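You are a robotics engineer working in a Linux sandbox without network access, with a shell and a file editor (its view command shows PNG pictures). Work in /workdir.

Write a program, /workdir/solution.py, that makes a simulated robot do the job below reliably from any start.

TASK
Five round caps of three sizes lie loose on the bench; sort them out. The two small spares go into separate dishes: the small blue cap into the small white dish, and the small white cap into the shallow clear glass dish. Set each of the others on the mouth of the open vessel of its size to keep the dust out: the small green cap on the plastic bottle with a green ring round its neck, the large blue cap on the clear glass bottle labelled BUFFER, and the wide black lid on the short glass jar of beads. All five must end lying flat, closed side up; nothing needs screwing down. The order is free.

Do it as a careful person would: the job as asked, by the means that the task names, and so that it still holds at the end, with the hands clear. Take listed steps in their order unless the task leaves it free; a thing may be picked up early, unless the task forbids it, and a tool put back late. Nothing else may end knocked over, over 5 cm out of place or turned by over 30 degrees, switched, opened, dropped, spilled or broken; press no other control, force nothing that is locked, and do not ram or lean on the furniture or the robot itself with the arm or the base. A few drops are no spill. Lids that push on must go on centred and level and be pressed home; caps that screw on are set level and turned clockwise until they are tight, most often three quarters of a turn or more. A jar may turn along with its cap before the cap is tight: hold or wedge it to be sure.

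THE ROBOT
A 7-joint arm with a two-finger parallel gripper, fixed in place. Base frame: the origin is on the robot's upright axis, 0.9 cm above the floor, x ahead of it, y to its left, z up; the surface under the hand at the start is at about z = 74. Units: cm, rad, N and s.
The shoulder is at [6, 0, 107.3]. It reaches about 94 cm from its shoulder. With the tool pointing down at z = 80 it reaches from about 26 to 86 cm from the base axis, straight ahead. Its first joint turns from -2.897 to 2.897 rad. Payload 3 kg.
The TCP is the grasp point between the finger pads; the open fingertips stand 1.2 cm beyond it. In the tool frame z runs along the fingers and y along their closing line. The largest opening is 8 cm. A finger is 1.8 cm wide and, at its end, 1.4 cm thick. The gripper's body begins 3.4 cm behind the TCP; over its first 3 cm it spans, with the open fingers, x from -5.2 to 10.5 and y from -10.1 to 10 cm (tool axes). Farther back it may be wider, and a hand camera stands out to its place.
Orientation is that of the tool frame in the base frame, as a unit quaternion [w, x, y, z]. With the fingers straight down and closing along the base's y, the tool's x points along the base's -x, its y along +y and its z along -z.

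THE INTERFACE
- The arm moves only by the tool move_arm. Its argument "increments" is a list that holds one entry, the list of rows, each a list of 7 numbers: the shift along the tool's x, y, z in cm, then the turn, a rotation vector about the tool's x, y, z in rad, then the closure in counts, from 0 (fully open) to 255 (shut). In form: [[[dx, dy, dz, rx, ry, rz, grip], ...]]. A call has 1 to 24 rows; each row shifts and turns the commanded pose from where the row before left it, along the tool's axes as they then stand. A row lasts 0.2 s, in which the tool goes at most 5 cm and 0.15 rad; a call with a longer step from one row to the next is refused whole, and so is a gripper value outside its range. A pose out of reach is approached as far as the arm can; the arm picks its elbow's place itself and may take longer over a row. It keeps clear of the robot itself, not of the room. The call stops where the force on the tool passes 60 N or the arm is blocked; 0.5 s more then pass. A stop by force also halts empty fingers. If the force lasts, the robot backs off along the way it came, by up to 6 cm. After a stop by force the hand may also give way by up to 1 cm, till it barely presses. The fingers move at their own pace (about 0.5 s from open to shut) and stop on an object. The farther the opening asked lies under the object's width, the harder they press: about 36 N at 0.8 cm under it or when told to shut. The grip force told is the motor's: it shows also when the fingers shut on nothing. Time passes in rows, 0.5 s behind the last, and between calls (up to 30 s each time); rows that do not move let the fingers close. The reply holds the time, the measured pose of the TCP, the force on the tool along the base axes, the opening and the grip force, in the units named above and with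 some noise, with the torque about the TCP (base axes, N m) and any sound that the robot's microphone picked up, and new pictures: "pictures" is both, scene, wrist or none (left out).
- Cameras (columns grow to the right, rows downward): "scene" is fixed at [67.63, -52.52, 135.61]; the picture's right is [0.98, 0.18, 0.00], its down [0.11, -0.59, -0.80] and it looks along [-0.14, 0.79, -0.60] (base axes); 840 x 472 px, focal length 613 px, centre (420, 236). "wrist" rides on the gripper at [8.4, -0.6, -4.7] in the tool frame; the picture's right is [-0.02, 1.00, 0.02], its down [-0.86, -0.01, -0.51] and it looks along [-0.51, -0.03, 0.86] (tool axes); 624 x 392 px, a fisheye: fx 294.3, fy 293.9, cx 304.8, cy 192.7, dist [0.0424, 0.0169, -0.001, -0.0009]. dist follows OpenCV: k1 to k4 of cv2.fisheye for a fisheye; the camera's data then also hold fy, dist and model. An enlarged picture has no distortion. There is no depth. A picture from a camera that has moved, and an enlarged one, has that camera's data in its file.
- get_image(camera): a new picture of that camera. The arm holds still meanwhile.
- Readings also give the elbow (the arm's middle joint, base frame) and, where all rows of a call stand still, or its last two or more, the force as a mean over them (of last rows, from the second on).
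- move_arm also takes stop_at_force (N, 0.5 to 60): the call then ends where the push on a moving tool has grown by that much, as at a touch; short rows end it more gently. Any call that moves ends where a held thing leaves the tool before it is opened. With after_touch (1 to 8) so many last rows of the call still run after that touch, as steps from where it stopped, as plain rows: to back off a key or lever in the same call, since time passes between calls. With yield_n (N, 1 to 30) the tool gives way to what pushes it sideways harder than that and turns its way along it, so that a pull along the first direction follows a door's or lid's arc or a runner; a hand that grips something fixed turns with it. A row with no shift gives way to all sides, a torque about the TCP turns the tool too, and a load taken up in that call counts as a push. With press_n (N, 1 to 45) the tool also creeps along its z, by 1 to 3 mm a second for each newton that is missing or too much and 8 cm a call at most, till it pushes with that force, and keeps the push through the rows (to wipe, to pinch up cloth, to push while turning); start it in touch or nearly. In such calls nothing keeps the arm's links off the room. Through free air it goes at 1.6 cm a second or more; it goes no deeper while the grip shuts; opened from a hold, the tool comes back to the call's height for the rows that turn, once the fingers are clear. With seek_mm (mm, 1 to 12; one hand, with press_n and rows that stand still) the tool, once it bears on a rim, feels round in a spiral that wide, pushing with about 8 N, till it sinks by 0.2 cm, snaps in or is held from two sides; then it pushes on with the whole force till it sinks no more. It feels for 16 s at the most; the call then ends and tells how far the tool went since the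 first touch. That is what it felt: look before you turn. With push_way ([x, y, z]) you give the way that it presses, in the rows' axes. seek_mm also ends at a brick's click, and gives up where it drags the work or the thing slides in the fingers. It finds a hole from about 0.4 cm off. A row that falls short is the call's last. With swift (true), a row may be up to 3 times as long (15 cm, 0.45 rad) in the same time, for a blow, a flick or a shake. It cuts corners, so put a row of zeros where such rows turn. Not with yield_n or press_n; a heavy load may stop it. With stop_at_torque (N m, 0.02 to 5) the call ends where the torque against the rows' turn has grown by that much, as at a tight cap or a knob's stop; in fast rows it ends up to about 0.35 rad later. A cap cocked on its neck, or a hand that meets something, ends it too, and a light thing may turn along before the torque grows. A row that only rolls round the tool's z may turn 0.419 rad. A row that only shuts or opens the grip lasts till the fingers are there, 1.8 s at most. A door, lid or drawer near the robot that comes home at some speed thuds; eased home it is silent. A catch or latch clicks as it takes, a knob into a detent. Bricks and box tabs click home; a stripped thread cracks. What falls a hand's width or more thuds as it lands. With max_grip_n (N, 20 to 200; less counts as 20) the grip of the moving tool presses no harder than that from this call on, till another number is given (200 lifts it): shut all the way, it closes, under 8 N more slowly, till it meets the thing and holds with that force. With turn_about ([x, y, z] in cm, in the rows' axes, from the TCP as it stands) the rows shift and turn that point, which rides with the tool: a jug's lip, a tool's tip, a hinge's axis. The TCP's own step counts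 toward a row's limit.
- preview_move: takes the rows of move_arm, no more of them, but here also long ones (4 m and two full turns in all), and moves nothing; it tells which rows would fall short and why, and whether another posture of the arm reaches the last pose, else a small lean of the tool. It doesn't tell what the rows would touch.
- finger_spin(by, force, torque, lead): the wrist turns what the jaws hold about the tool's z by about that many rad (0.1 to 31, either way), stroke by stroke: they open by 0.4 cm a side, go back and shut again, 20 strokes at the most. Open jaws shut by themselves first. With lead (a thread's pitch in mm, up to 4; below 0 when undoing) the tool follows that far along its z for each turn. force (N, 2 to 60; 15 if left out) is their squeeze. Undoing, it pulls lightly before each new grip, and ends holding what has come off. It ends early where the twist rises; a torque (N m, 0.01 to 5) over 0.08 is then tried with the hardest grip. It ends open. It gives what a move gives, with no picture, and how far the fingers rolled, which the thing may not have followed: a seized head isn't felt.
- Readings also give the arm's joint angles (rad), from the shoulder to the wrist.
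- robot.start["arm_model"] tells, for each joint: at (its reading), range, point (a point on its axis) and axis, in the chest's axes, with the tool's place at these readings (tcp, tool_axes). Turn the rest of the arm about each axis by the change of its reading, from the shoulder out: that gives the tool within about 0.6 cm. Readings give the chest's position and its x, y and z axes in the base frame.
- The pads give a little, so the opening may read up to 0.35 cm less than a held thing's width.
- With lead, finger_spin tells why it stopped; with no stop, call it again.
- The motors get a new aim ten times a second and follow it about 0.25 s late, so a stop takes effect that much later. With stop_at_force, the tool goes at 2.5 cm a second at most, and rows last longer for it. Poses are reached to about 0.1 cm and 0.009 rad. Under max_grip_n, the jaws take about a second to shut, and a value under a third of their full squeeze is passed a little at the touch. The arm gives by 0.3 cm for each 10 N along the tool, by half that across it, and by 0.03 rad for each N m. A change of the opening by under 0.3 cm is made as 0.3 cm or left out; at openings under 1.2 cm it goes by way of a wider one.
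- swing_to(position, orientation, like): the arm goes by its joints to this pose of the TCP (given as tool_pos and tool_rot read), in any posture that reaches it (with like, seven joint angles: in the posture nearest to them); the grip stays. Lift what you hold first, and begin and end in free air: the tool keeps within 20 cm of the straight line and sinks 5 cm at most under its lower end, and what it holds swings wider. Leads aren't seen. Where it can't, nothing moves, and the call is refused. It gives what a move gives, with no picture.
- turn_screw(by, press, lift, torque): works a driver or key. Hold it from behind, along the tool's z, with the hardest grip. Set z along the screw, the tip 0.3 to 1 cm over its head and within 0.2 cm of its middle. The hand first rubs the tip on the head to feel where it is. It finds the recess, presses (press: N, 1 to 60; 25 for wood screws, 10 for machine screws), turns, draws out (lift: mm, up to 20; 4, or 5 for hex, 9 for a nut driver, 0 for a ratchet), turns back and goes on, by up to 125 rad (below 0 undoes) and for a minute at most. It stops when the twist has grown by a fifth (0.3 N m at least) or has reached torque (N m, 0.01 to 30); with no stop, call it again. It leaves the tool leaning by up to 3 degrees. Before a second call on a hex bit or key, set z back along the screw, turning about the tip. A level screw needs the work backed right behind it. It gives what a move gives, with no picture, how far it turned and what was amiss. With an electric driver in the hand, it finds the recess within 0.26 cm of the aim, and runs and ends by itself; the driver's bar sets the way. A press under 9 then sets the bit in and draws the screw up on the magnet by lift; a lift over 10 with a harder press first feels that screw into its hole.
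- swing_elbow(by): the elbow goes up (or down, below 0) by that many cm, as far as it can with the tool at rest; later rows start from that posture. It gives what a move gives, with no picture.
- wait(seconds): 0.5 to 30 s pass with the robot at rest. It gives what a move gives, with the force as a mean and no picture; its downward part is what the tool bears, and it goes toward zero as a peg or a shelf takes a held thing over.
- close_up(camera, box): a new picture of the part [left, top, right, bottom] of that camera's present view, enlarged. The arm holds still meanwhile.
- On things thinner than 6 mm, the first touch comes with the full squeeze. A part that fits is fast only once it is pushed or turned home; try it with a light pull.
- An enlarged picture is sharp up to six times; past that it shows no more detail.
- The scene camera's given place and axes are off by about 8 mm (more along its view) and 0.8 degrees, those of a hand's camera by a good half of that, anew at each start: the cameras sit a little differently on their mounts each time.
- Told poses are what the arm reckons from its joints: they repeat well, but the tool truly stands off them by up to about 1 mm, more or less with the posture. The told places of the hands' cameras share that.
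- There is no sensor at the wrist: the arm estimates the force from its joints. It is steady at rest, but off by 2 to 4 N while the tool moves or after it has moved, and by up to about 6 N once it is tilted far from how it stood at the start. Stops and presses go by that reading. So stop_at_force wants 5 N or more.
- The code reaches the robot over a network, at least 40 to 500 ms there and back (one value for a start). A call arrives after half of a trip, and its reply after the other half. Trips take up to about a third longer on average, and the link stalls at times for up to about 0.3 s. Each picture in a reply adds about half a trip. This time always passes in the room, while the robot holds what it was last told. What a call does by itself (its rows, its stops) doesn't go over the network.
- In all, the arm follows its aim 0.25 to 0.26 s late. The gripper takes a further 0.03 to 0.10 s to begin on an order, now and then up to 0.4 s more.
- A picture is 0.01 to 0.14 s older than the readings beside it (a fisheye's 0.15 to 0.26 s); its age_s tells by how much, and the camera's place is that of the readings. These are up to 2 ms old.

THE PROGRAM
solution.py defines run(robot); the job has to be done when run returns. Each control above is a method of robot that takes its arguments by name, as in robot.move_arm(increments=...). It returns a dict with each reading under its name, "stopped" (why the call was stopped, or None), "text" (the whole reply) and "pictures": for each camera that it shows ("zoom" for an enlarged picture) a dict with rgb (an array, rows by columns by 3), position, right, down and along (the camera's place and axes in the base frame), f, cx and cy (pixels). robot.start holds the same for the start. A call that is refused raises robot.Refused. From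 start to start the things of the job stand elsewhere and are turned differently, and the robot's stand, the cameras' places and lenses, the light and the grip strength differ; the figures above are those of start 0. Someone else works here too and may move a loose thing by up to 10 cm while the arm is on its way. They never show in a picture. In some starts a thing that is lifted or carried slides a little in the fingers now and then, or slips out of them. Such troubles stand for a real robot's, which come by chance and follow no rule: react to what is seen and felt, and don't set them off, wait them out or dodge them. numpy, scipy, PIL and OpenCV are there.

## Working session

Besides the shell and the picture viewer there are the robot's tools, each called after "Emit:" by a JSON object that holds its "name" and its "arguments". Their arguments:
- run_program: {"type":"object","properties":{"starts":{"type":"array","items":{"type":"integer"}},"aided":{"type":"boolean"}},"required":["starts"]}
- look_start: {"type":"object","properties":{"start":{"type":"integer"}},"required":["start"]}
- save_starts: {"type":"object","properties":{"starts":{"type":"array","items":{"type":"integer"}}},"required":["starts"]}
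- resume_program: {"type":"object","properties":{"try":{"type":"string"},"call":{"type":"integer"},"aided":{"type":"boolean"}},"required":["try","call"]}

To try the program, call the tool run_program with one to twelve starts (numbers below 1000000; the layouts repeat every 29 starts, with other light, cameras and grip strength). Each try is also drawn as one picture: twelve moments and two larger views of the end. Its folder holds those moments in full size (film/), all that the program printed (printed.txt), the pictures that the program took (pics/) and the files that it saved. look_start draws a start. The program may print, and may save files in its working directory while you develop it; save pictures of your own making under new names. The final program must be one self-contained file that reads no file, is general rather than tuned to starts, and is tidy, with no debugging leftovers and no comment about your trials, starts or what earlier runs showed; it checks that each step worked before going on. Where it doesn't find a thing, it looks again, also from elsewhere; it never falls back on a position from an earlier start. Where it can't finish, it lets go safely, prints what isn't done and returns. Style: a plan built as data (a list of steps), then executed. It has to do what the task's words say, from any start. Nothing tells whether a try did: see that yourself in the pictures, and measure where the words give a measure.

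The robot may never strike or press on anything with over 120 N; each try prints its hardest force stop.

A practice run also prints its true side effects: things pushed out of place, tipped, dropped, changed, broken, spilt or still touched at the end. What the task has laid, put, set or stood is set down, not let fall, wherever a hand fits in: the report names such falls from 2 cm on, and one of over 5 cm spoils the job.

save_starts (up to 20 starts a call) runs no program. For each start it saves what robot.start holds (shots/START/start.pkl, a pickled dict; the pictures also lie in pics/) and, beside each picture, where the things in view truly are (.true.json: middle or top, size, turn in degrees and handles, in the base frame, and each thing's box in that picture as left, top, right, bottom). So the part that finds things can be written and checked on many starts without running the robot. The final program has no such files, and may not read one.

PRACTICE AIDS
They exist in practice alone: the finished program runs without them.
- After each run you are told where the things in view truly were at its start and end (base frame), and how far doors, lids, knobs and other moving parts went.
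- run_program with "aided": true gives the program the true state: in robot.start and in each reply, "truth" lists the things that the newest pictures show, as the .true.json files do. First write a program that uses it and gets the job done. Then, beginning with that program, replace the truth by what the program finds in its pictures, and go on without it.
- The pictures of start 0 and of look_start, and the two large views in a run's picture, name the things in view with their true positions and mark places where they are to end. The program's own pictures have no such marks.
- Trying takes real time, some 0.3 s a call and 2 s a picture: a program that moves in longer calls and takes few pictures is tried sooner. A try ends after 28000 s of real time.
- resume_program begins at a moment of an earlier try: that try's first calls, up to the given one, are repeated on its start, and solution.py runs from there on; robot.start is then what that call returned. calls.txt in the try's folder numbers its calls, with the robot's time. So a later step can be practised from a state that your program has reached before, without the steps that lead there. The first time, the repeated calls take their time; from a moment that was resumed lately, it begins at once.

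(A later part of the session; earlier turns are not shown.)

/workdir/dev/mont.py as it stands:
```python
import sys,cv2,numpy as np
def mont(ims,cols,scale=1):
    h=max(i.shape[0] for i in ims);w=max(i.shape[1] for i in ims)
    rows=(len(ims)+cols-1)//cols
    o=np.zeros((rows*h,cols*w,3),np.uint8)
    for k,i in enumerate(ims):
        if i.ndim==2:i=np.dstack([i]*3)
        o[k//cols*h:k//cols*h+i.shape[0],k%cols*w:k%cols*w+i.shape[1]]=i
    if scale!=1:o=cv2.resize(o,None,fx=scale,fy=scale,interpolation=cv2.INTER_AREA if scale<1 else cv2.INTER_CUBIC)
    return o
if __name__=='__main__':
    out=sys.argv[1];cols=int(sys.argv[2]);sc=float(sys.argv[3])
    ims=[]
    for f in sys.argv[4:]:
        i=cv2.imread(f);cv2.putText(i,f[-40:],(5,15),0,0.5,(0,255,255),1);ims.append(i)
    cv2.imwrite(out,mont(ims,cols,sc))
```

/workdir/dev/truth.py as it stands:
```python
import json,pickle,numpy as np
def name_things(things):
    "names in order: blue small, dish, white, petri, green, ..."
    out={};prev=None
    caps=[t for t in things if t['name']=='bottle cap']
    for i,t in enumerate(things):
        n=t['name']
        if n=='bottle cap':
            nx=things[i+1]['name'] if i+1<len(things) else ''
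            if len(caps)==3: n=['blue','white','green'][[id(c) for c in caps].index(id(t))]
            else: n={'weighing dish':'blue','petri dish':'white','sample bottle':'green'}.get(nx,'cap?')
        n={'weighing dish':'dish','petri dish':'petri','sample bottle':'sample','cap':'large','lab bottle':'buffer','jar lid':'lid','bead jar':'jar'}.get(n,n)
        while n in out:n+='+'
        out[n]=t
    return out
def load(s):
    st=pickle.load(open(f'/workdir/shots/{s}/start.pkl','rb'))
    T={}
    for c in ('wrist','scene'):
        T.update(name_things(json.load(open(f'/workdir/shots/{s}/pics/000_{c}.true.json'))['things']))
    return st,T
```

View /workdir/dev/m1.png

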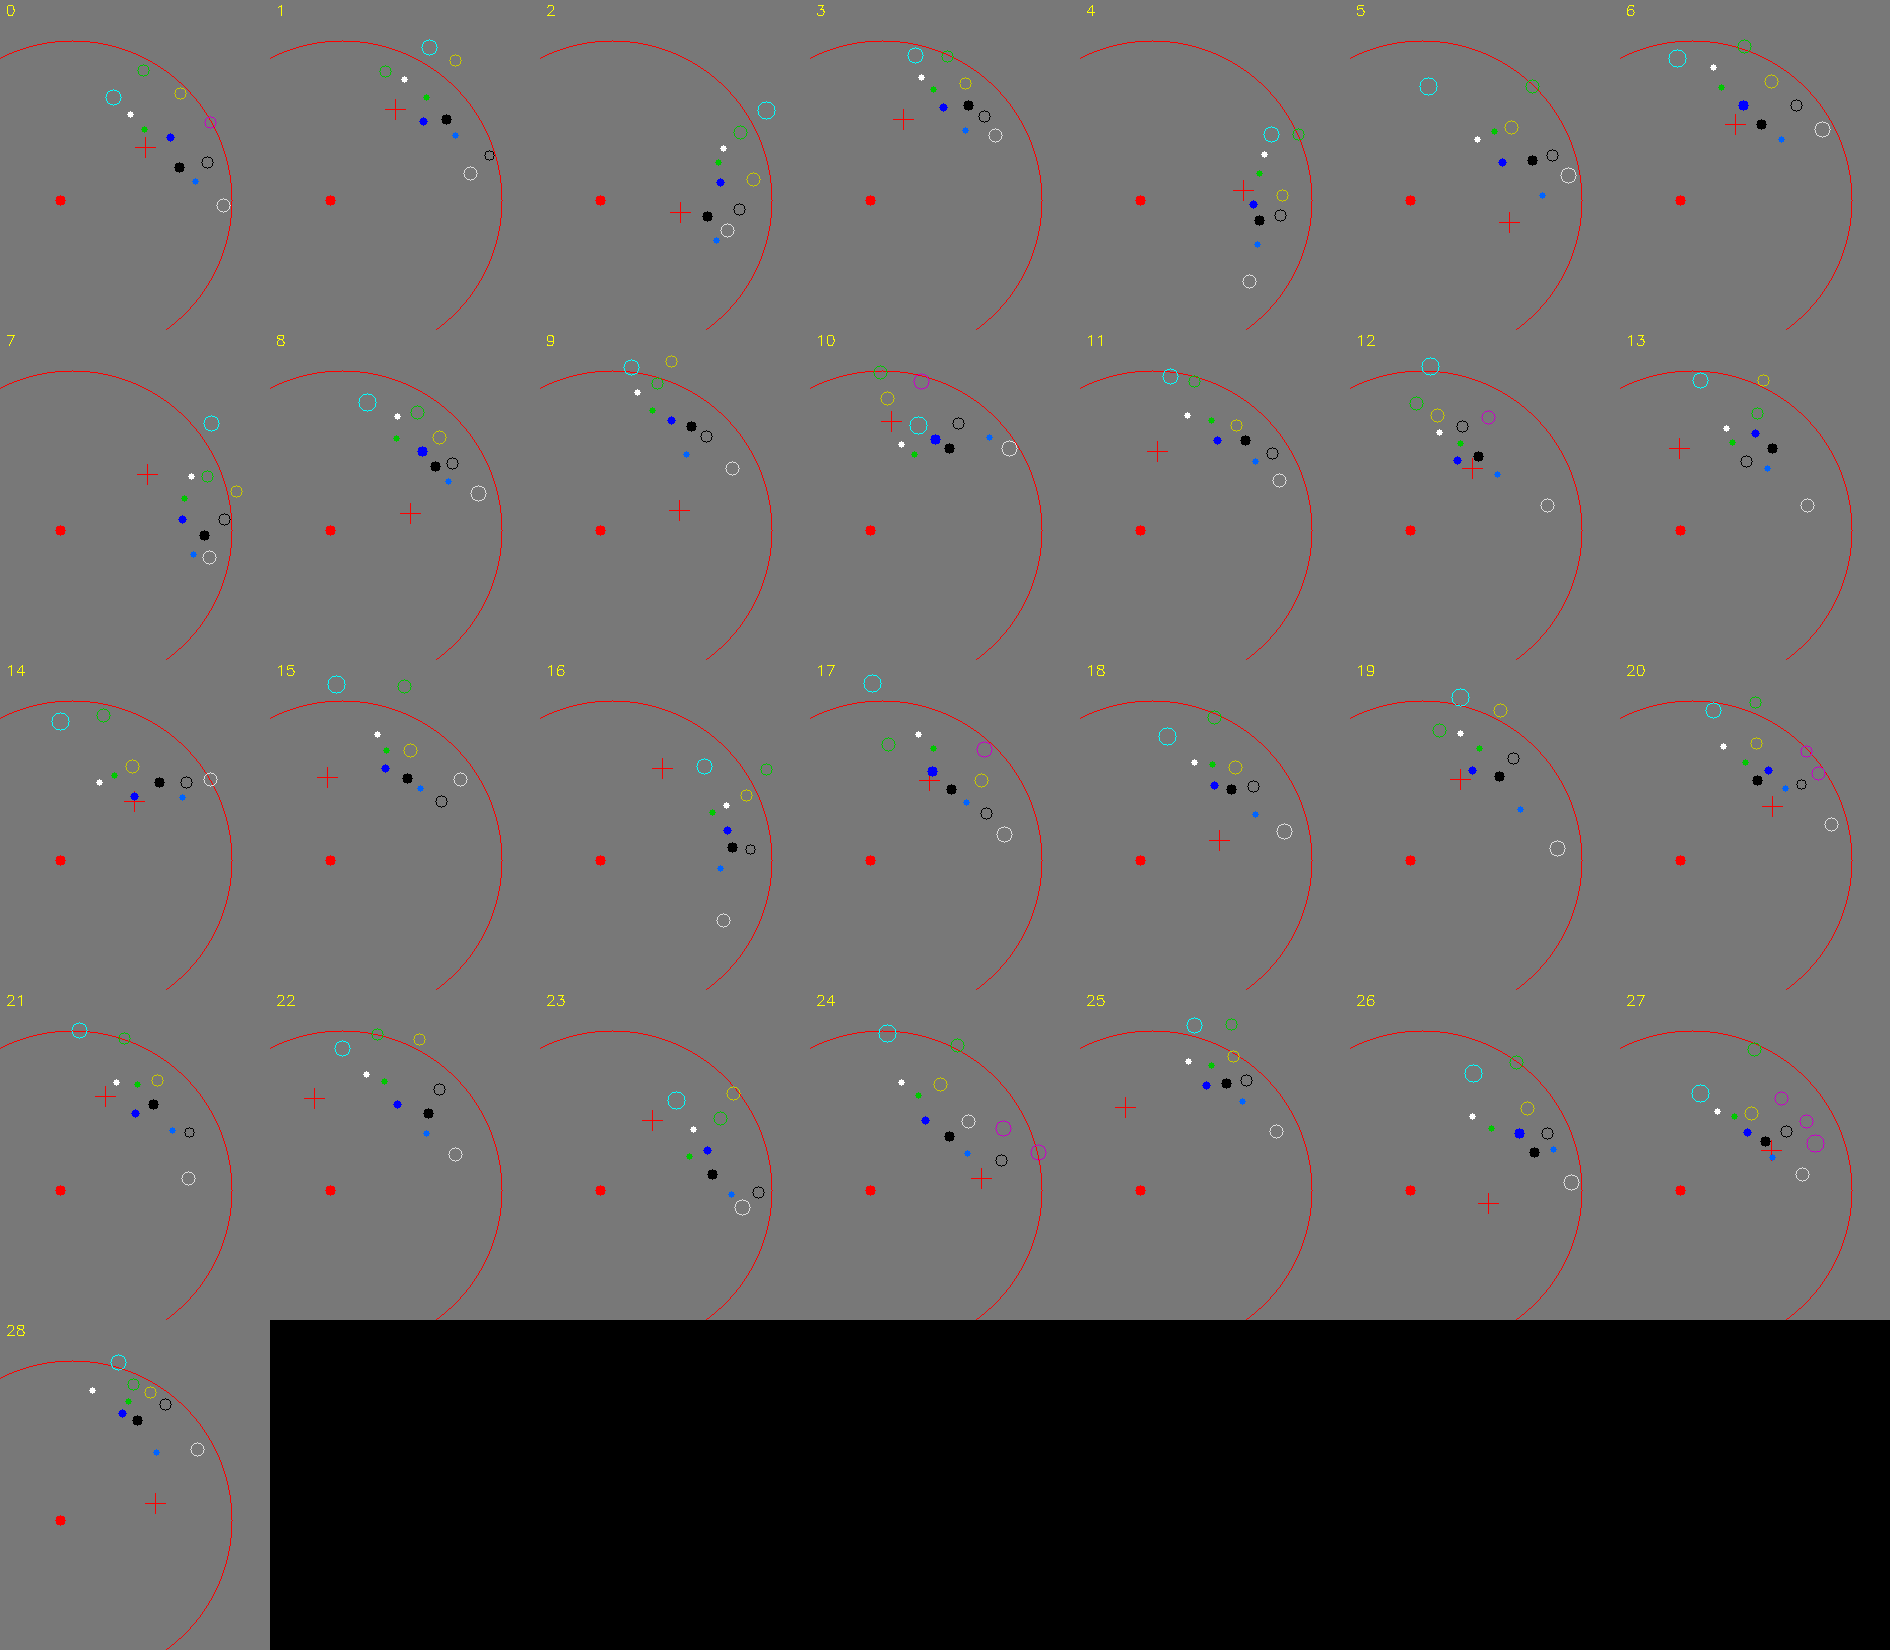

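```bash
cd /workdir; cat > solution.py <<'E'
import numpy as np, pickle
from scipy.spatial.transform import Rotation as Rot
def pose(r):
    w,x,y,z=r['tool_rot']
    return np.array(r['tool_pos']),Rot.from_quat([x,y,z,w]).as_matrix()
def ori(yaw,tilt):
    return Rot.from_euler('z',yaw).as_matrix()@np.diag([1.,-1,-1])@Rot.from_euler('y',tilt).as_matrix()
def run(robot):
    log=[]
    last=[robot.start]
    def go(p,R,grip=0,**k):
        p0,R0=pose(last[0])
        rv=Rot.from_matrix(R0.T@R).as_rotvec()
        n=int(max(1,np.ceil(np.linalg.norm(p-p0)/3),np.ceil(np.linalg.norm(rv)/.14)))
        rows=[];Rc=R0
        for i in range(n):
            rows.append([*(Rc.T@(p-p0)/n),*(rv/n),grip]);Rc=Rc@Rot.from_rotvec(rv/n).as_matrix()
        rows=[[float(v) for v in r] for r in rows]
        for i in range(0,n,24):
            last[0]=robot.move_arm(increments=[rows[i:i+24]],**k)
        p1,R1=pose(last[0])
        print('go err',np.round(p1-p,3),np.round(Rot.from_matrix(R.T@R1).as_rotvec(),4),last[0]['joint angles'],last[0]['clock'])
    def keep(r): log.append(r);return r
    print(robot.start['truth'][:1])
    p,R=pose(robot.start)
    r=keep(robot.close_up(camera='scene',box=[240,0,420,110]));print(r['text'],{k:(v if k!='rgb' else v.shape) for k,v in r['pictures']['zoom'].items()})
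    r=keep(robot.close_up(camera='wrist',box=[100,0,524,392]));print(r.keys(),{k:(v if k!='rgb' else v.shape) for k,v in r['pictures']['zoom'].items()})
    r=keep(robot.close_up(camera='wrist',box=[450,190,560,300]));print({k:(v if k!='rgb' else v.shape) for k,v in r['pictures']['zoom'].items()})
    print(robot.preview_move(increments=[[[-60,0,0,0,0,0,0]]]))
    print(robot.preview_move(increments=[[[-10,0,0,0,0,0,0]]]))
    go(np.array([55,5,92.]),ori(np.pi+.2,0))
    print(last[0]['text'])
    keep(robot.get_image(camera='scene'))
    keep(robot.close_up(camera='scene',box=[270,0,570,260]))
    go(np.array([55,5,92.]),ori(np.pi*1.5+.2,0))
    keep(robot.close_up(camera='scene',box=[270,0,570,260]))
    go(np.array([55,5,92.]),ori(np.pi*1.5+.2,0))
    go(np.array([55,5,92.]),ori(np.pi*1.5+.2,0))
    go(np.array([60,10,98.]),ori(2*np.pi+.1,.5))
    for q in ([73.6,18.7,82.7],[60.2,53.4,86.7],[41.8,64.8,88.8],[26.6,51.3,78],[55,31.1,78]):
        q=np.array(q);a=np.arctan2(q[1],q[0]-6)
        u=np.array([np.cos(a),np.sin(a),0])
        go(np.r_[(q-5*u)[:2],98],ori(a,.5))
        go(q-5*u+[0,0,7],ori(a,.5))
        keep(robot.get_image(camera='wrist'))
        keep(robot.close_up(camera='wrist',box=[225,113,385,273]))
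        go(np.r_[(q-5*u)[:2],98],ori(a,.5))
    pickle.dump(log,open('log.pkl','wb'))
E
```

```text
(no output)
```

Emit:
{"name": "run_program", "arguments": {"starts": [0], "aided": true}}

```text
start 0: the program ran to its end; ended at 44 s after 38 calls; force stops 0; side effects: none; picture: runs/003_start0/film.png
truly, at the start (base frame, cm): bottle cap middle [67.8, 9.5, 74.7], turned -61.0 degrees; weighing dish middle [81.9, -2.9, 75.1], turned 161.0 degrees; bottle cap middle [35.4, 42.8, 74.7], turned -63.0 degrees; petri dish middle [26.6, 51.3, 74.6], turned -19.0 degrees; bottle cap middle [42.0, 35.1, 74.7], turned -71.0 degrees; sample bottle middle [41.8, 64.8, 81.4], turned -122.0 degrees; cap middle [55.0, 31.1, 75.2], turned -64.0 degrees; lab bottle middle [60.2, 53.4, 80.3], turned -70.0 degrees; jar lid middle [59.7, 16.2, 74.7], turned -96.0 degrees; bead jar middle [73.6, 18.7, 78.3], turned -141.0 degrees; lab beaker middle [75.2, 38.7, 78.5], turned 3.0 degrees
truly, at the end (base frame, cm): bottle cap middle [67.8, 9.5, 74.7], turned -61.0 degrees; weighing dish middle [81.9, -2.9, 75.1], turned 161.0 degrees; bottle cap middle [35.4, 42.8, 74.7], turned -63.0 degrees; petri dish middle [26.6, 51.3, 74.6], turned -19.0 degrees; bottle cap middle [42.0, 35.1, 74.7], turned -71.0 degrees; sample bottle middle [41.8, 64.8, 81.4], turned -122.0 degrees; cap middle [55.0, 31.1, 75.2], turned -64.0 degrees; lab bottle middle [60.2, 53.4, 80.3], turned -70.0 degrees; jar lid middle [59.7, 16.2, 74.7], turned -96.0 degrees; bead jar middle [73.6, 18.7, 78.3], turned -141.0 degrees; lab beaker middle [75.2, 38.7, 78.5], turned 3.0 degrees; lab beaker middle [75.3, 50.6, 78.5], turned -31.0 degrees; conical flask middle [87.6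, 33.4, 80.7], turned -11.0 degrees
truly, parts that move: stirrer plate stir dial turns from 0 (shut) to 180 (open) degrees: 0 at the start, 0 to 0 on the way, 0 at the end; stirrer plate heat dial turns from 270 (shut) to 0 (open) degrees: 270 at the start, 270 to 270 on the way, 270 at the end; top bench drawer slides from 0 (shut) to 445 (open) mm: 0 at the start, 0 to 0 on the way, 0 at the end; lab balance tare button slides from 0 (shut) to 2 (open) mm: -0 at the start, -0 to -0 on the way, -0 at the end; lab balance side door slides from 0 (shut) to 101 (open) mm: 0 at the start, 0 to 0 on the way, 0 at the end; second bench drawer slides from 0 (shut) to 445 (open) mm: 0 at the start, 0 to 0 on the way, 0 at the end
_pos: [55.04, 5.03, 91.94]
tool_rot: [-0.002, -0.101, 0.995, 0.002]
ft_force: [-0.3, 1.9, 0.6]
torque: [-0.23, -0.07, 0.03]
width: 8.01
grip_force: 0.1
joint angles: [0.36, 0.082, -0.257, 2.41, 0.04, 0.658, -0.131]
elbow: [16.6, 1.69, 138.1]
joints allow a turn about the tool's z of: [2.094, -3.491]
chest position: [-0.02, 0.0, 107.31]
chest axes: [[1.0, 0.0, 0.0], [0.0, 1.0, 0.0], [0.0, 0.0, 1.0]]
go err [ 0.02  0.04 -0.06] [ 0.0056  0.0006 -0.0026] [0.267, 0.075, -0.162, 2.417, 0.017, 0.644, -1.682] 8.2
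go err [0.02 0.02 0.02] [-0.0059  0.0023  0.0031] [0.267, 0.077, -0.164, 2.41, 0.016, 0.66, -1.677] 9.5
go err [0.03 0.02 0.05] [0.0041 0.0018 0.0031] [0.267, 0.073, -0.164, 2.417, 0.016, 0.648, -1.677] 10.4
go err [-0.17 -0.01 -0.05] [ 0.0039  0.0022 -0.0023] [0.265, 0.01, -0.108, 2.524, -0.225, 0.108, -2.871] 13.4
go err [0.109 0.043 0.04 ] [0.0005 0.002  0.0029] [0.291, 0.265, -0.021, 2.162, 0.016, 0.213, -3.15] 15.1
go err [ 0.009 -0.057 -0.05 ] [0.0005 0.002  0.0029] [0.269, 0.436, 0.0, 2.171, -0.003, 0.031, -3.136] 16.4
go err [-0.031 -0.077  0.03 ] [-0.0018 -0.0068 -0.008 ] [0.295, 0.262, -0.026, 2.166, 0.01, 0.22, -3.156] 18.6
go err [ 0.192  0.169 -0.02 ] [-0.0014 -0.0008 -0.001 ] [0.634, 0.424, 0.145, 1.92, -0.159, 0.305, -3.03] 21.7
go err [-0.038 -0.061 -0.01 ] [-0.      0.0001  0.0012] [0.642, 0.492, 0.127, 1.941, -0.194, 0.215, -3.0] 22.9
go err [-0.008  0.039 -0.08 ] [ 0.0007 -0.0017  0.0014] [0.642, 0.419, 0.136, 1.93, -0.143, 0.298, -3.04] 24.8
go err [ 0.018 -0.023  0.   ] [-0.0067  0.0051 -0.0016] [0.852, 0.368, 0.206, 2.016, -0.232, 0.267, -2.972] 26.9
go err [-0.012 -0.003  0.04 ] [ 0.0029 -0.0007  0.0019] [0.853, 0.408, 0.202, 2.018, -0.246, 0.23, -2.962] 27.9
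go err [-0.032 -0.003 -0.06 ] [ 0.0025 -0.0004  0.0036] [0.831, 0.372, 0.23, 2.012, -0.227, 0.274, -2.978] 29.6
go err [ 0.093 -0.05  -0.05 ] [-0.0025  0.0047 -0.0077] [0.82, -0.115, 0.412, 2.67, 0.241, 0.075, -3.33] 31.7
go err [-0.057  0.01   0.08 ] [ 0.0014 -0.001   0.0018] [1.501, 0.326, -0.424, 2.618, -0.531, -0.321, -2.649] 33.6
go err [-0.047 -0.01   0.02 ] [ 0.0014 -0.001   0.0018] [0.892, -0.115, 0.333, 2.669, 0.204, 0.086, -3.293] 36.4
go err [0.071 0.019 0.02 ] [-0.0004  0.001   0.0003] [0.503, -0.035, 0.065, 2.583, 0.016, 0.094, -3.154] 39.4
go err [-0.039 -0.121  0.03 ] [-0.0024  0.      0.0004] [0.609, 0.339, -0.068, 2.566, -0.112, -0.262, -3.042] 41.3
go err [-0.049  0.069  0.   ] [-0.0018 -0.0019  0.0005] [0.424, -0.037, 0.147, 2.585, 0.019, 0.096, -3.154] 43.8
```

Emit:
{"name": "save_starts", "arguments": {"starts": [29,30,31,58,59,60,1015,1016,1017]}}

```text
shots/29: start.pkl, pics/000_scene.true.json, pics/000_wrist.true.json
shots/30: start.pkl, pics/000_scene.true.json, pics/000_wrist.true.json
shots/31: start.pkl, pics/000_scene.true.json, pics/000_wrist.true.json
shots/58: start.pkl, pics/000_scene.true.json, pics/000_wrist.true.json
shots/59: start.pkl, pics/000_scene.true.json, pics/000_wrist.true.json
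shots/60: start.pkl, pics/000_scene.true.json, pics/000_wrist.true.json
shots/1015: start.pkl, pics/000_scene.true.json, pics/000_wrist.true.json
shots/1016: start.pkl, pics/000_scene.true.json, pics/000_wrist.true.json
shots/1017: start.pkl, pics/000_scene.true.json, pics/000_wrist.true.json
```

```bash
cd /workdir; ls runs/003_start0 runs/003_start0/*/; head -c 4200 runs/003_start0/printed.txt; cd dev; python3 -c "
from truth import *
for s in (0,29,58,1015,1,30,59,1016,2,31,60,1017):
    st,T=load(s)
    print(s,st['tool_pos'],st['pictures']['scene']['position'],[(T[n]['centre'][:2],T[n]['size'][0],T[n]['size'][2]) for n in ('green','sample','petri')],T['green']['foot_top_z'],[n for n in T if T[n].get('tilt')], st['pictures']['wrist']['f'],np.round(st['pictures']['wrist']['position']-st['tool_pos'],1),st['pictures']['wrist']['along'])
"
```

```text
runs/003_start0:
calls.txt
film
film.png
log.pkl
pics
printed.txt
solution.py

runs/003_start0/film/:
00_0s.png
01_4s.png
02_4s.png
03_9s.png
04_15s.png
05_22s.png
06_22s.png
07_27s.png
08_34s.png
09_39s.png
10_39s.png
11_44s.png

runs/003_start0/pics/:
000_scene.json
000_scene.png
000_wrist.json
000_wrist.png
001_zoom.json
001_zoom.png
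002_zoom.json
002_zoom.png
003_zoom.json
003_zoom.png
007_scene.json
007_scene.png
008_zoom.json
008_zoom.png
010_zoom.json
010_zoom.png
018_wrist.json
018_wrist.png
019_zoom.json
019_zoom.png
024_wrist.json
024_wrist.png
025_zoom.json
025_zoom.png
030_wrist.json
030_wrist.png
031_zoom.json
031_zoom.png
036_wrist.json
036_wrist.png
037_zoom.json
037_zoom.png
042_wrist.json
042_wrist.png
043_zoom.json
043_zoom.png
[{'name': 'bottle cap', 'centre': [67.8, 9.5, 74.7], 'size': [3.3, 3.3, 1.5], 'yaw': -61.0, 'tilt': 0, 'foot_top_z': [74.0, 75.5]}]
4.29 times; it has an f, cx and cy of its own {'position': array([ 67.63, -52.52, 135.61]), 'right': array([0.9843, 0.1766, 0.    ]), 'down': array([ 0.1053, -0.587 , -0.8027]), 'along': array([-0.1418,  0.7901, -0.5963]), 'f': 2631.5, 'cx': 806.2, 'cy': 1012.7, 'age_s': 0.022, 'rgb': (472, 840, 3)}
dict_keys(['stopped', 'text', '1.06 times; it has an f, cx and cy of its own', 'truth', 'pictures']) {'position': array([ 34.37,  25.55, 108.63]), 'right': array([ 0.0213,  0.9995, -0.0218]), 'down': array([ 0.8619, -0.0073,  0.5069]), 'along': array([ 0.5065, -0.0295, -0.8617]), 'f': 311.2, 'cx': 296.9, 'cy': 305.1, 'age_s': 0.182, 'rgb': (624, 624, 3)}
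{'position': array([ 34.37,  25.54, 108.63]), 'right': array([ 0.0215,  0.9995, -0.0216]), 'down': array([ 0.8619, -0.0076,  0.507 ]), 'along': array([ 0.5066, -0.0295, -0.8617]), 'f': 987.0, 'cx': -524.1, 'cy': 75.9, 'age_s': 0.174, 'rgb': (624, 624, 3)}
{'stopped': None, 'text': 'would fall short: row 1 (row 1: the arm is stretched; short by 22.6 cm and 0.0 rad; no clear posture reaches the last pose from here)', 'would fall short': 'row 1 (row 1: the arm is stretched; short by 22.6 cm and 0.0 rad; no clear posture reaches the last pose from here)', 'truth': [{'name': 'bottle cap', 'centre': [67.8, 9.5, 74.7], 'size': [3.3, 3.3, 1.5], 'yaw': -61.0, 'tilt': 0, 'foot_top_z': [74.0, 75.5]}, {'name': 'weighing dish', 'centre': [81.9, -2.9, 75.1], 'size': [7.1, 6.9, 2.2], 'yaw': 161.0, 'tilt': 0, 'foot_top_z': [74.0, 76.2]}, {'name': 'bottle cap', 'centre': [35.4, 42.8, 74.7], 'size': [3.3, 3.3, 1.5], 'yaw': -63.0, 'tilt': 0, 'foot_top_z': [74.0, 75.5]}, {'name': 'petri dish', 'centre': [26.6, 51.3, 74.6], 'size': [8.2, 8.2, 1.3], 'yaw': -19.0, 'tilt': 0, 'foot_top_z': [74.0, 75.3]}, {'name': 'bottle cap', 'centre': [42.0, 35.1, 74.7], 'size': [3.3, 3.3, 1.5], 'yaw': -71.0, 'tilt': 0, 'foot_top_z': [74.0, 75.5]}, {'name': 'sample bottle', 'centre': [41.8, 64.8, 81.4], 'size': [6.7, 6.7, 14.8], 'yaw': -122.0, 'tilt': 0, 'foot_top_z': [74.0, 88.8]}, {'name': 'cap', 'centre': [55.0, 31.1, 75.2], 'size': [4.4, 4.4, 2.4], 'yaw': -64.0, 'tilt': 0, 'foot_top_z': [74.0, 76.4]}, {'name': 'lab bottle', 'centre': [60.2, 53.4, 80.3], 'size': [6.6, 6.6, 12.7], 'yaw': -70.0, 'tilt': 0, 'foot_top_z': [74.0, 86.7]}, {'name': 'jar lid', 'centre': [59.7, 16.2, 74.7], 'size': [5.1, 5.1, 1.4], 'yaw': -96.0, 'tilt': 0, 'foot_top_z': [74.0, 75.4]}, {'name': 'bead jar', 'centre': [73.6, 18.7, 78.3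], 'size': [6.0, 6.0, 8.7], 'yaw': -141.0, 'tilt': 0, 'foot_top_z': [74.0, 82.7]}, {'name': 'lab beaker', 'centre': [75.2, 38.7, 78.5], 'size': [6.9, 6.5, 9.1], 'yaw': 3.0, 'tilt': 0, 'foot_top_z': [74.0, 83.1]}], 'pictures': {}}
{'stopped': None, 'text': 'every row is in reach', 'every row is in reach': '', 'truth': [{'name': 'bottle cap', 'centre': [67.8, 9.5, 74.7], 'size': [3.3, 3.3, 1.5], 'yaw': -61.0, 'tilt': 0, 'foot_top_z': [74.0, 75.5]}, {'name': 'weighing dish', 'centre': [81.9, -2.9, 75.1], 'size': [7.1, 6.9, 2.2], 'yaw': 161.0, 'tilt': 0, 'foot_top_z': [74.0, 76.2]}, {'name': 'bottle cap', 'centre': [35.4, 42.8, 74.7], 'size': [3.3, 3.3, 1.5], 'yaw': -63.0, 'tilt': 0, 'foot_top_z': [74.0, 75.5]}, {'name': 'petri dish', 'centre': [26.6, 51.3, 74.6], 'size': [8.2, 8.2, 1.3], 'yaw': -19.0, 'tilt': 0, 'foot_top_z': [74.0, 75.3]}, {'name': 'bottle cap', 'centre': [42.0, 35.1, 74.7], 'size': [3.3, 3.3, 1.5], 'yaw': -71.0, 'tilt': 0, 'foot_top_z': [74.0, 75.5]}, {'name': 'sample bottle', 'centre': [41.8, 64.8, 81.4], 'size': [6.7, 6.7, 14.8], 'yaw': -122.0, 'tilt': 0, 'foot_top_z': [74.0, 88.8]}, {'name': 'cap', 'centre': [55.0, 31.1, 75.2], 'size': [4.4, 4.4, 2.4], 'yaw': -64.0, 'tilt': 0, 'foot_top_z': [74.0, 76.4]}, {'name': 'lab bottle', 'centre': [60.2, 53.4, 80.3], 'size': [6.6, 6.6, 12.7], 'yaw': -70.0, 'tilt': 0, 'foot_top_z': [74.0, 86.7]}, {'name': 'jar lid', 'centre': [59.7, 16.2, 74.7], 'size': [5.1, 5.1, 1.4], 'yaw': -96.0, 'tilt': 0, 'foot_top_z': [74.0, 75.4]}, {'name': 'bead jar', 'centre': [73.6, 18.7, 78.3], 'size': [6.0, 6.0, 8.7], 'yaw': -141.0, 'tilt': 0, 0 [42.8, 26.16, 103.95] [ 67.63 -52.52 135.61] [([42.0, 35.1], 3.3, 1.5), ([41.8, 64.8], 6.7, 14.8), ([26.6, 51.3], 8.2, 1.3)] [74.0, 75.5] [] 294.3 [-8.4 -0.6  4.7] [ 0.5066 -0.0297 -0.8616]
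29 [43.39, 25.87, 112.42] [ 81.79 -39.5  151.86] [([42.0, 35.1], 3.3, 1.5), ([41.8, 64.8], 6.7, 14.8), ([26.6, 51.3], 8.2, 1.3)] [74.0, 75.5] [] 285.0 [-8.5 -0.   4.5] [ 0.5726  0.0484 -0.8184]
58 [37.26, 34.16, 104.05] [ 88.26 -19.46 163.1 ] [([42.0, 35.1], 3.3, 1.5), ([41.8, 64.8], 6.7, 14.8), ([26.6, 51.3], 8.2, 1.3)] [74.0, 75.5] [] 262.5 [-9.  -0.5  4.6] [ 0.5301  0.0303 -0.8473]
1015 [31.04, 46.56, 107.77] [ 51.47 -35.08 158.7 ] [([42.0, 35.1], 3.3, 1.5), ([41.8, 64.8], 6.7, 14.8), ([26.6, 51.3], 8.2, 1.3)] [74.0, 75.5] [] 270.8 [-8.7 -0.1  4.9] [ 0.627   0.0389 -0.778 ]
1 [32.72, 45.4, 105.56] [ 29.83 100.14 147.72] [([48.2, 51.3], 3.3, 1.5), ([27.6, 64.5], 6.6, 14.6), ([49.9, 76.2], 8.1, 1.3)] [73.3, 74.7] [] 287.5 [-8.4  0.2  4.5] [ 0.5378 -0.0119 -0.8429]
30 [8.9, 44.24, 102.22] [146.98   2.07 158.69] [([48.2, 51.3], 3.3, 1.5), ([27.6, 64.5], 6.6, 14.6), ([49.9, 76.2], 8.1, 1.3)] [73.3, 74.7] [] 300.2 [-9.2  0.3  4.8] [ 0.5646 -0.0114 -0.8253]
59 [40.65, 10.63, 101.68] [112.73  47.35 149.96] [([48.2, 51.3], 3.3, 1.5), ([27.6, 64.5], 6.6, 14.6), ([49.9, 76.2], 8.1, 1.3)] [73.3, 74.7] [] 271.2 [-8.5 -0.6  4.4] [ 0.5231  0.0227 -0.852 ]
1016 [42.42, 23.55, 104.18] [ 76.51  88.63 156.92] [([48.2, 51.3], 3.3, 1.5), ([27.6, 64.5], 6.6, 14.6), ([49.9, 76.2], 8.1, 1.3)] [73.3, 74.7] [] 299.4 [-9.1 -0.2  4.6] [ 0.5904  0.0664 -0.8044]
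2 [40.12, -6.06, 121.35] [113.26 -16.76 171.57] [([59.3, 19.0], 3.7, 1.7), ([70.4, 34.0], 7.5, 16.5), ([83.4, 44.8], 9.2, 1.5)] [84.1, 85.8] [] 277.6 [-8.4 -0.7  4.6] [ 0.6286 -0.0483 -0.7762]
31 [43.79, -11.45, 123.94] [ 61.22  82.64 160.21] [([59.3, 19.0], 3.7, 1.7), ([70.4, 34.0], 7.5, 16.5), ([83.4, 44.8], 9.2, 1.5)] [84.1, 85.8] [] 289.3 [-9.1  0.5  4.8] [ 0.5537  0.0663 -0.83  ]
60 [55.37, 4.77, 115.81] [ 24.5   63.89 166.35] [([59.3, 19.0], 3.7, 1.7), ([70.4, 34.0], 7.5, 16.5), ([83.4, 44.8], 9.2, 1.5)] [84.1, 85.8] [] 282.0 [-8.7 -0.6  4.8] [ 0.6281 -0.0544 -0.7763]
1017 [45.08, 5.3, 119.12] [ 46.06  72.24 168.88] [([59.3, 19.0], 3.7, 1.7), ([70.4, 34.0], 7.5, 16.5), ([83.4, 44.8], 9.2, 1.5)] [84.1, 85.8] [] 282.0 [-8.4  0.1  4.6] [ 0.6214 -0.0485 -0.7819]
```

```bash
cd /workdir; python3 dev/mont.py dev/m1.png 2 1 runs/003_start0/pics/{001_zoom,008_zoom,010_zoom,007_scene}.png; python3 dev/mont.py dev/m2.png 3 .9 runs/003_start0/pics/0{19,25,31,37,43}_zoom.png runs/003_start0/pics/002_zoom.png;  python3 dev/mont.py dev/m3.png 3 1 runs/003_start0/pics/0{18,24,30,36,42,00}_wrist.png
```

```text
(no output)
```

View /workdir/dev/m1.png

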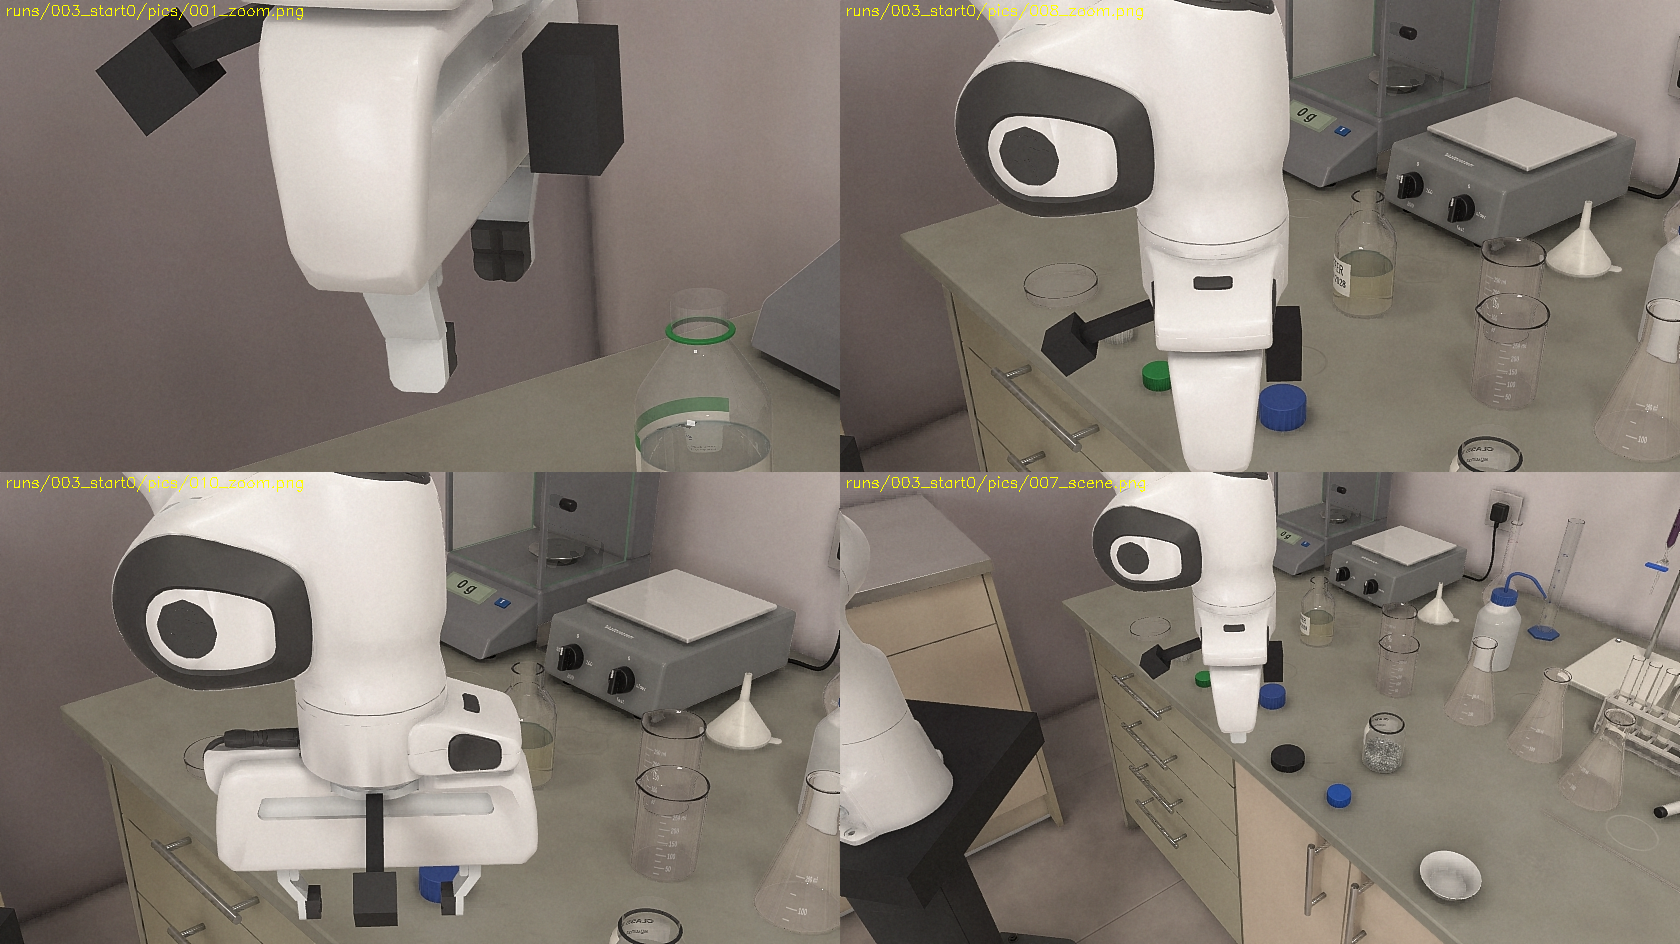

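View /workdir/dev/m2.png

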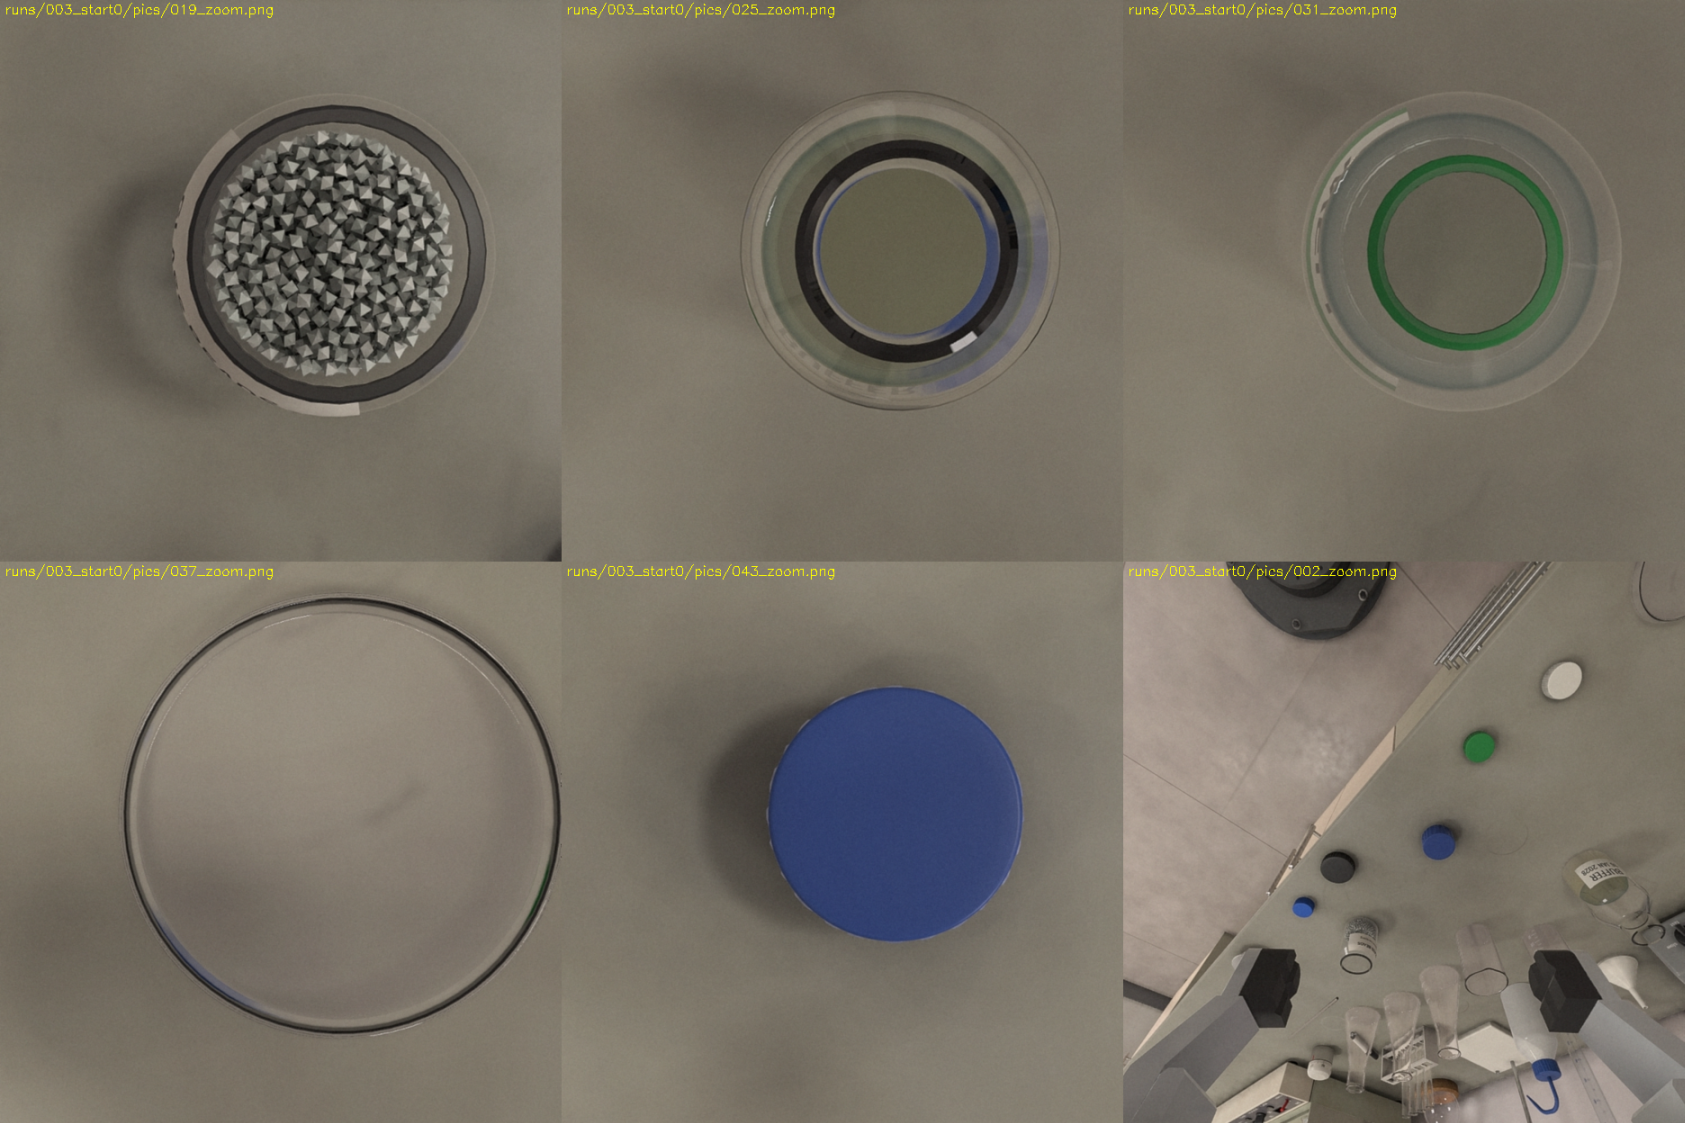

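View /workdir/dev/m3.png

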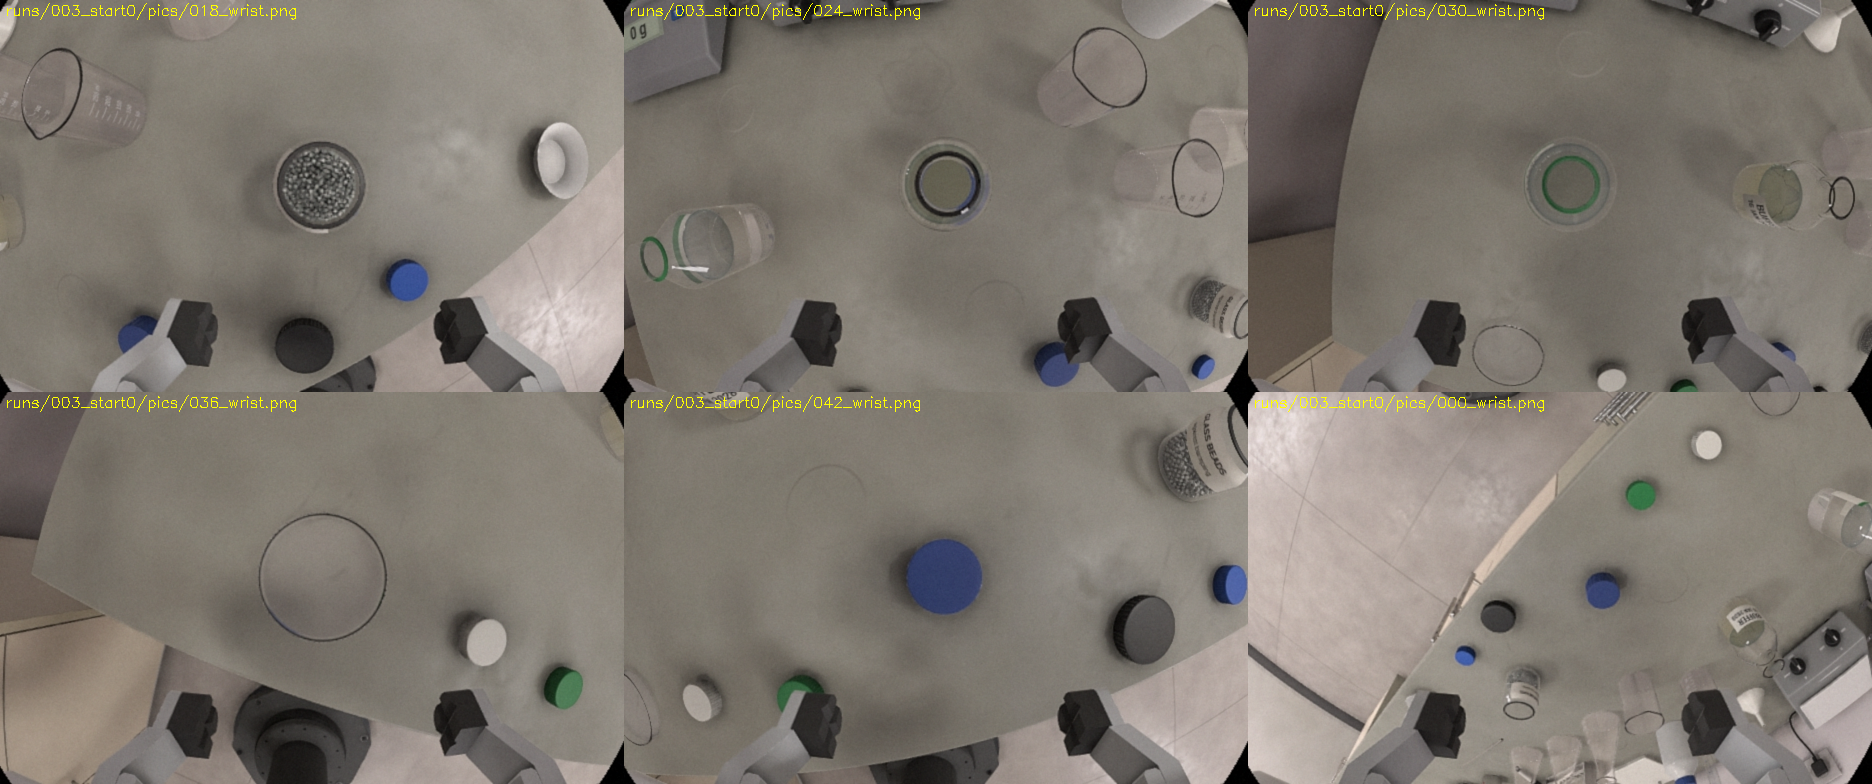

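```bash
cd /workdir; mkdir -p parts; cat > parts/a_head.py <<'E'
"""Sorts five loose caps: two into dishes, three onto the mouths of their vessels.

Lengths are in cm and angles in rad, in the base frame unless told otherwise.
"""
from dataclasses import dataclass, field, replace

import cv2
import numpy as np
from scipy import ndimage
from scipy.optimize import least_squares
from scipy.spatial.transform import Rotation

UP = np.array([0.0, 0.0, 1.0])


class Trouble(Exception):
    """A step did not work out; the text tells why."""


def wrap(angle):
    return (angle + np.pi) % (2 * np.pi) - np.pi


def turn(rotation_vector):
    return Rotation.from_rotvec(rotation_vector).as_matrix()


def heading(angle):
    """The level unit vector(s) at that bearing."""
    return np.stack([np.cos(angle), np.sin(angle), np.zeros_like(angle)], axis=-1)


def tool_frame(reply):
    """The TCP's position and the tool's axes (as columns) in a reply."""
    w, x, y, z = reply["tool_rot"]
    return np.array(reply["tool_pos"], float), Rotation.from_quat([x, y, z, w]).as_matrix()


def tool_axes(yaw, tilt):
    """Tool axes with a level closing line; yaw is the bearing of the camera's side, which tilt raises."""
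    yaw, tilt = np.broadcast_arrays(np.asarray(yaw, float), np.asarray(tilt, float))
    side, sin, cos = heading(yaw), np.sin(tilt)[..., None], np.cos(tilt)[..., None]
    x, z = cos * side + sin * UP, sin * side - cos * UP
    return np.stack([x, np.cross(z, x), z], axis=-1)


E
cat > dev/handcheck.py <<'E'
exec(open('/workdir/parts/a_head.py').read())
import pickle
from mont import mont
log=pickle.load(open('/workdir/runs/003_start0/log.pkl','rb'))
def box(x,y,z):
    c=np.array([[a,b,d] for a in x for b in y for d in z],float)
    return [(c[i],c[j]) for i in range(8) for j in range(i) if bin(i^j).count('1')==1]
L=box((-2.1,2.1),(-10.1,10.1),(-3.4,-6))+box((-3.1,3.1),(-10.3,10.3),(-6,-12))+box((-5.2,-3),(-1.7,1.7),(-5.8,-11.5))+box((7.1,11.),(-2.1,.9),(-3.9,-8))+box((-.9,.9),(4,5.4),(1.2,-1))+box((-.9,.9),(-4,-5.4),(1.2,-1))
ims=[]
for k,p,R in ((0,[42.8,26.16,103.95],tool_axes(np.pi,0)),(4,[55.04,5.03,91.94],tool_axes(np.pi+.2,0)),(5,[55.02,5.04,91.94],tool_axes(1.5*np.pi+.2,0))):
    P=log[k]['pictures']['zoom'];im=P['rgb'][...,::-1].copy()
    def pr(x):
        d=R@x+p-P['position'];return (int(P['cx']+P['f']*(d@P['right'])/(d@P['along'])),int(P['cy']+P['f']*(d@P['down'])/(d@P['along'])))
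    for a,b in L:cv2.line(im,pr(a),pr(b),(0,0,255),1)
    ims.append(im[:,50:680])
cv2.imwrite('/workdir/dev/m1.png',mont(ims,3))
E
cd dev; python3 handcheck.py
```

```text
(no output)
```

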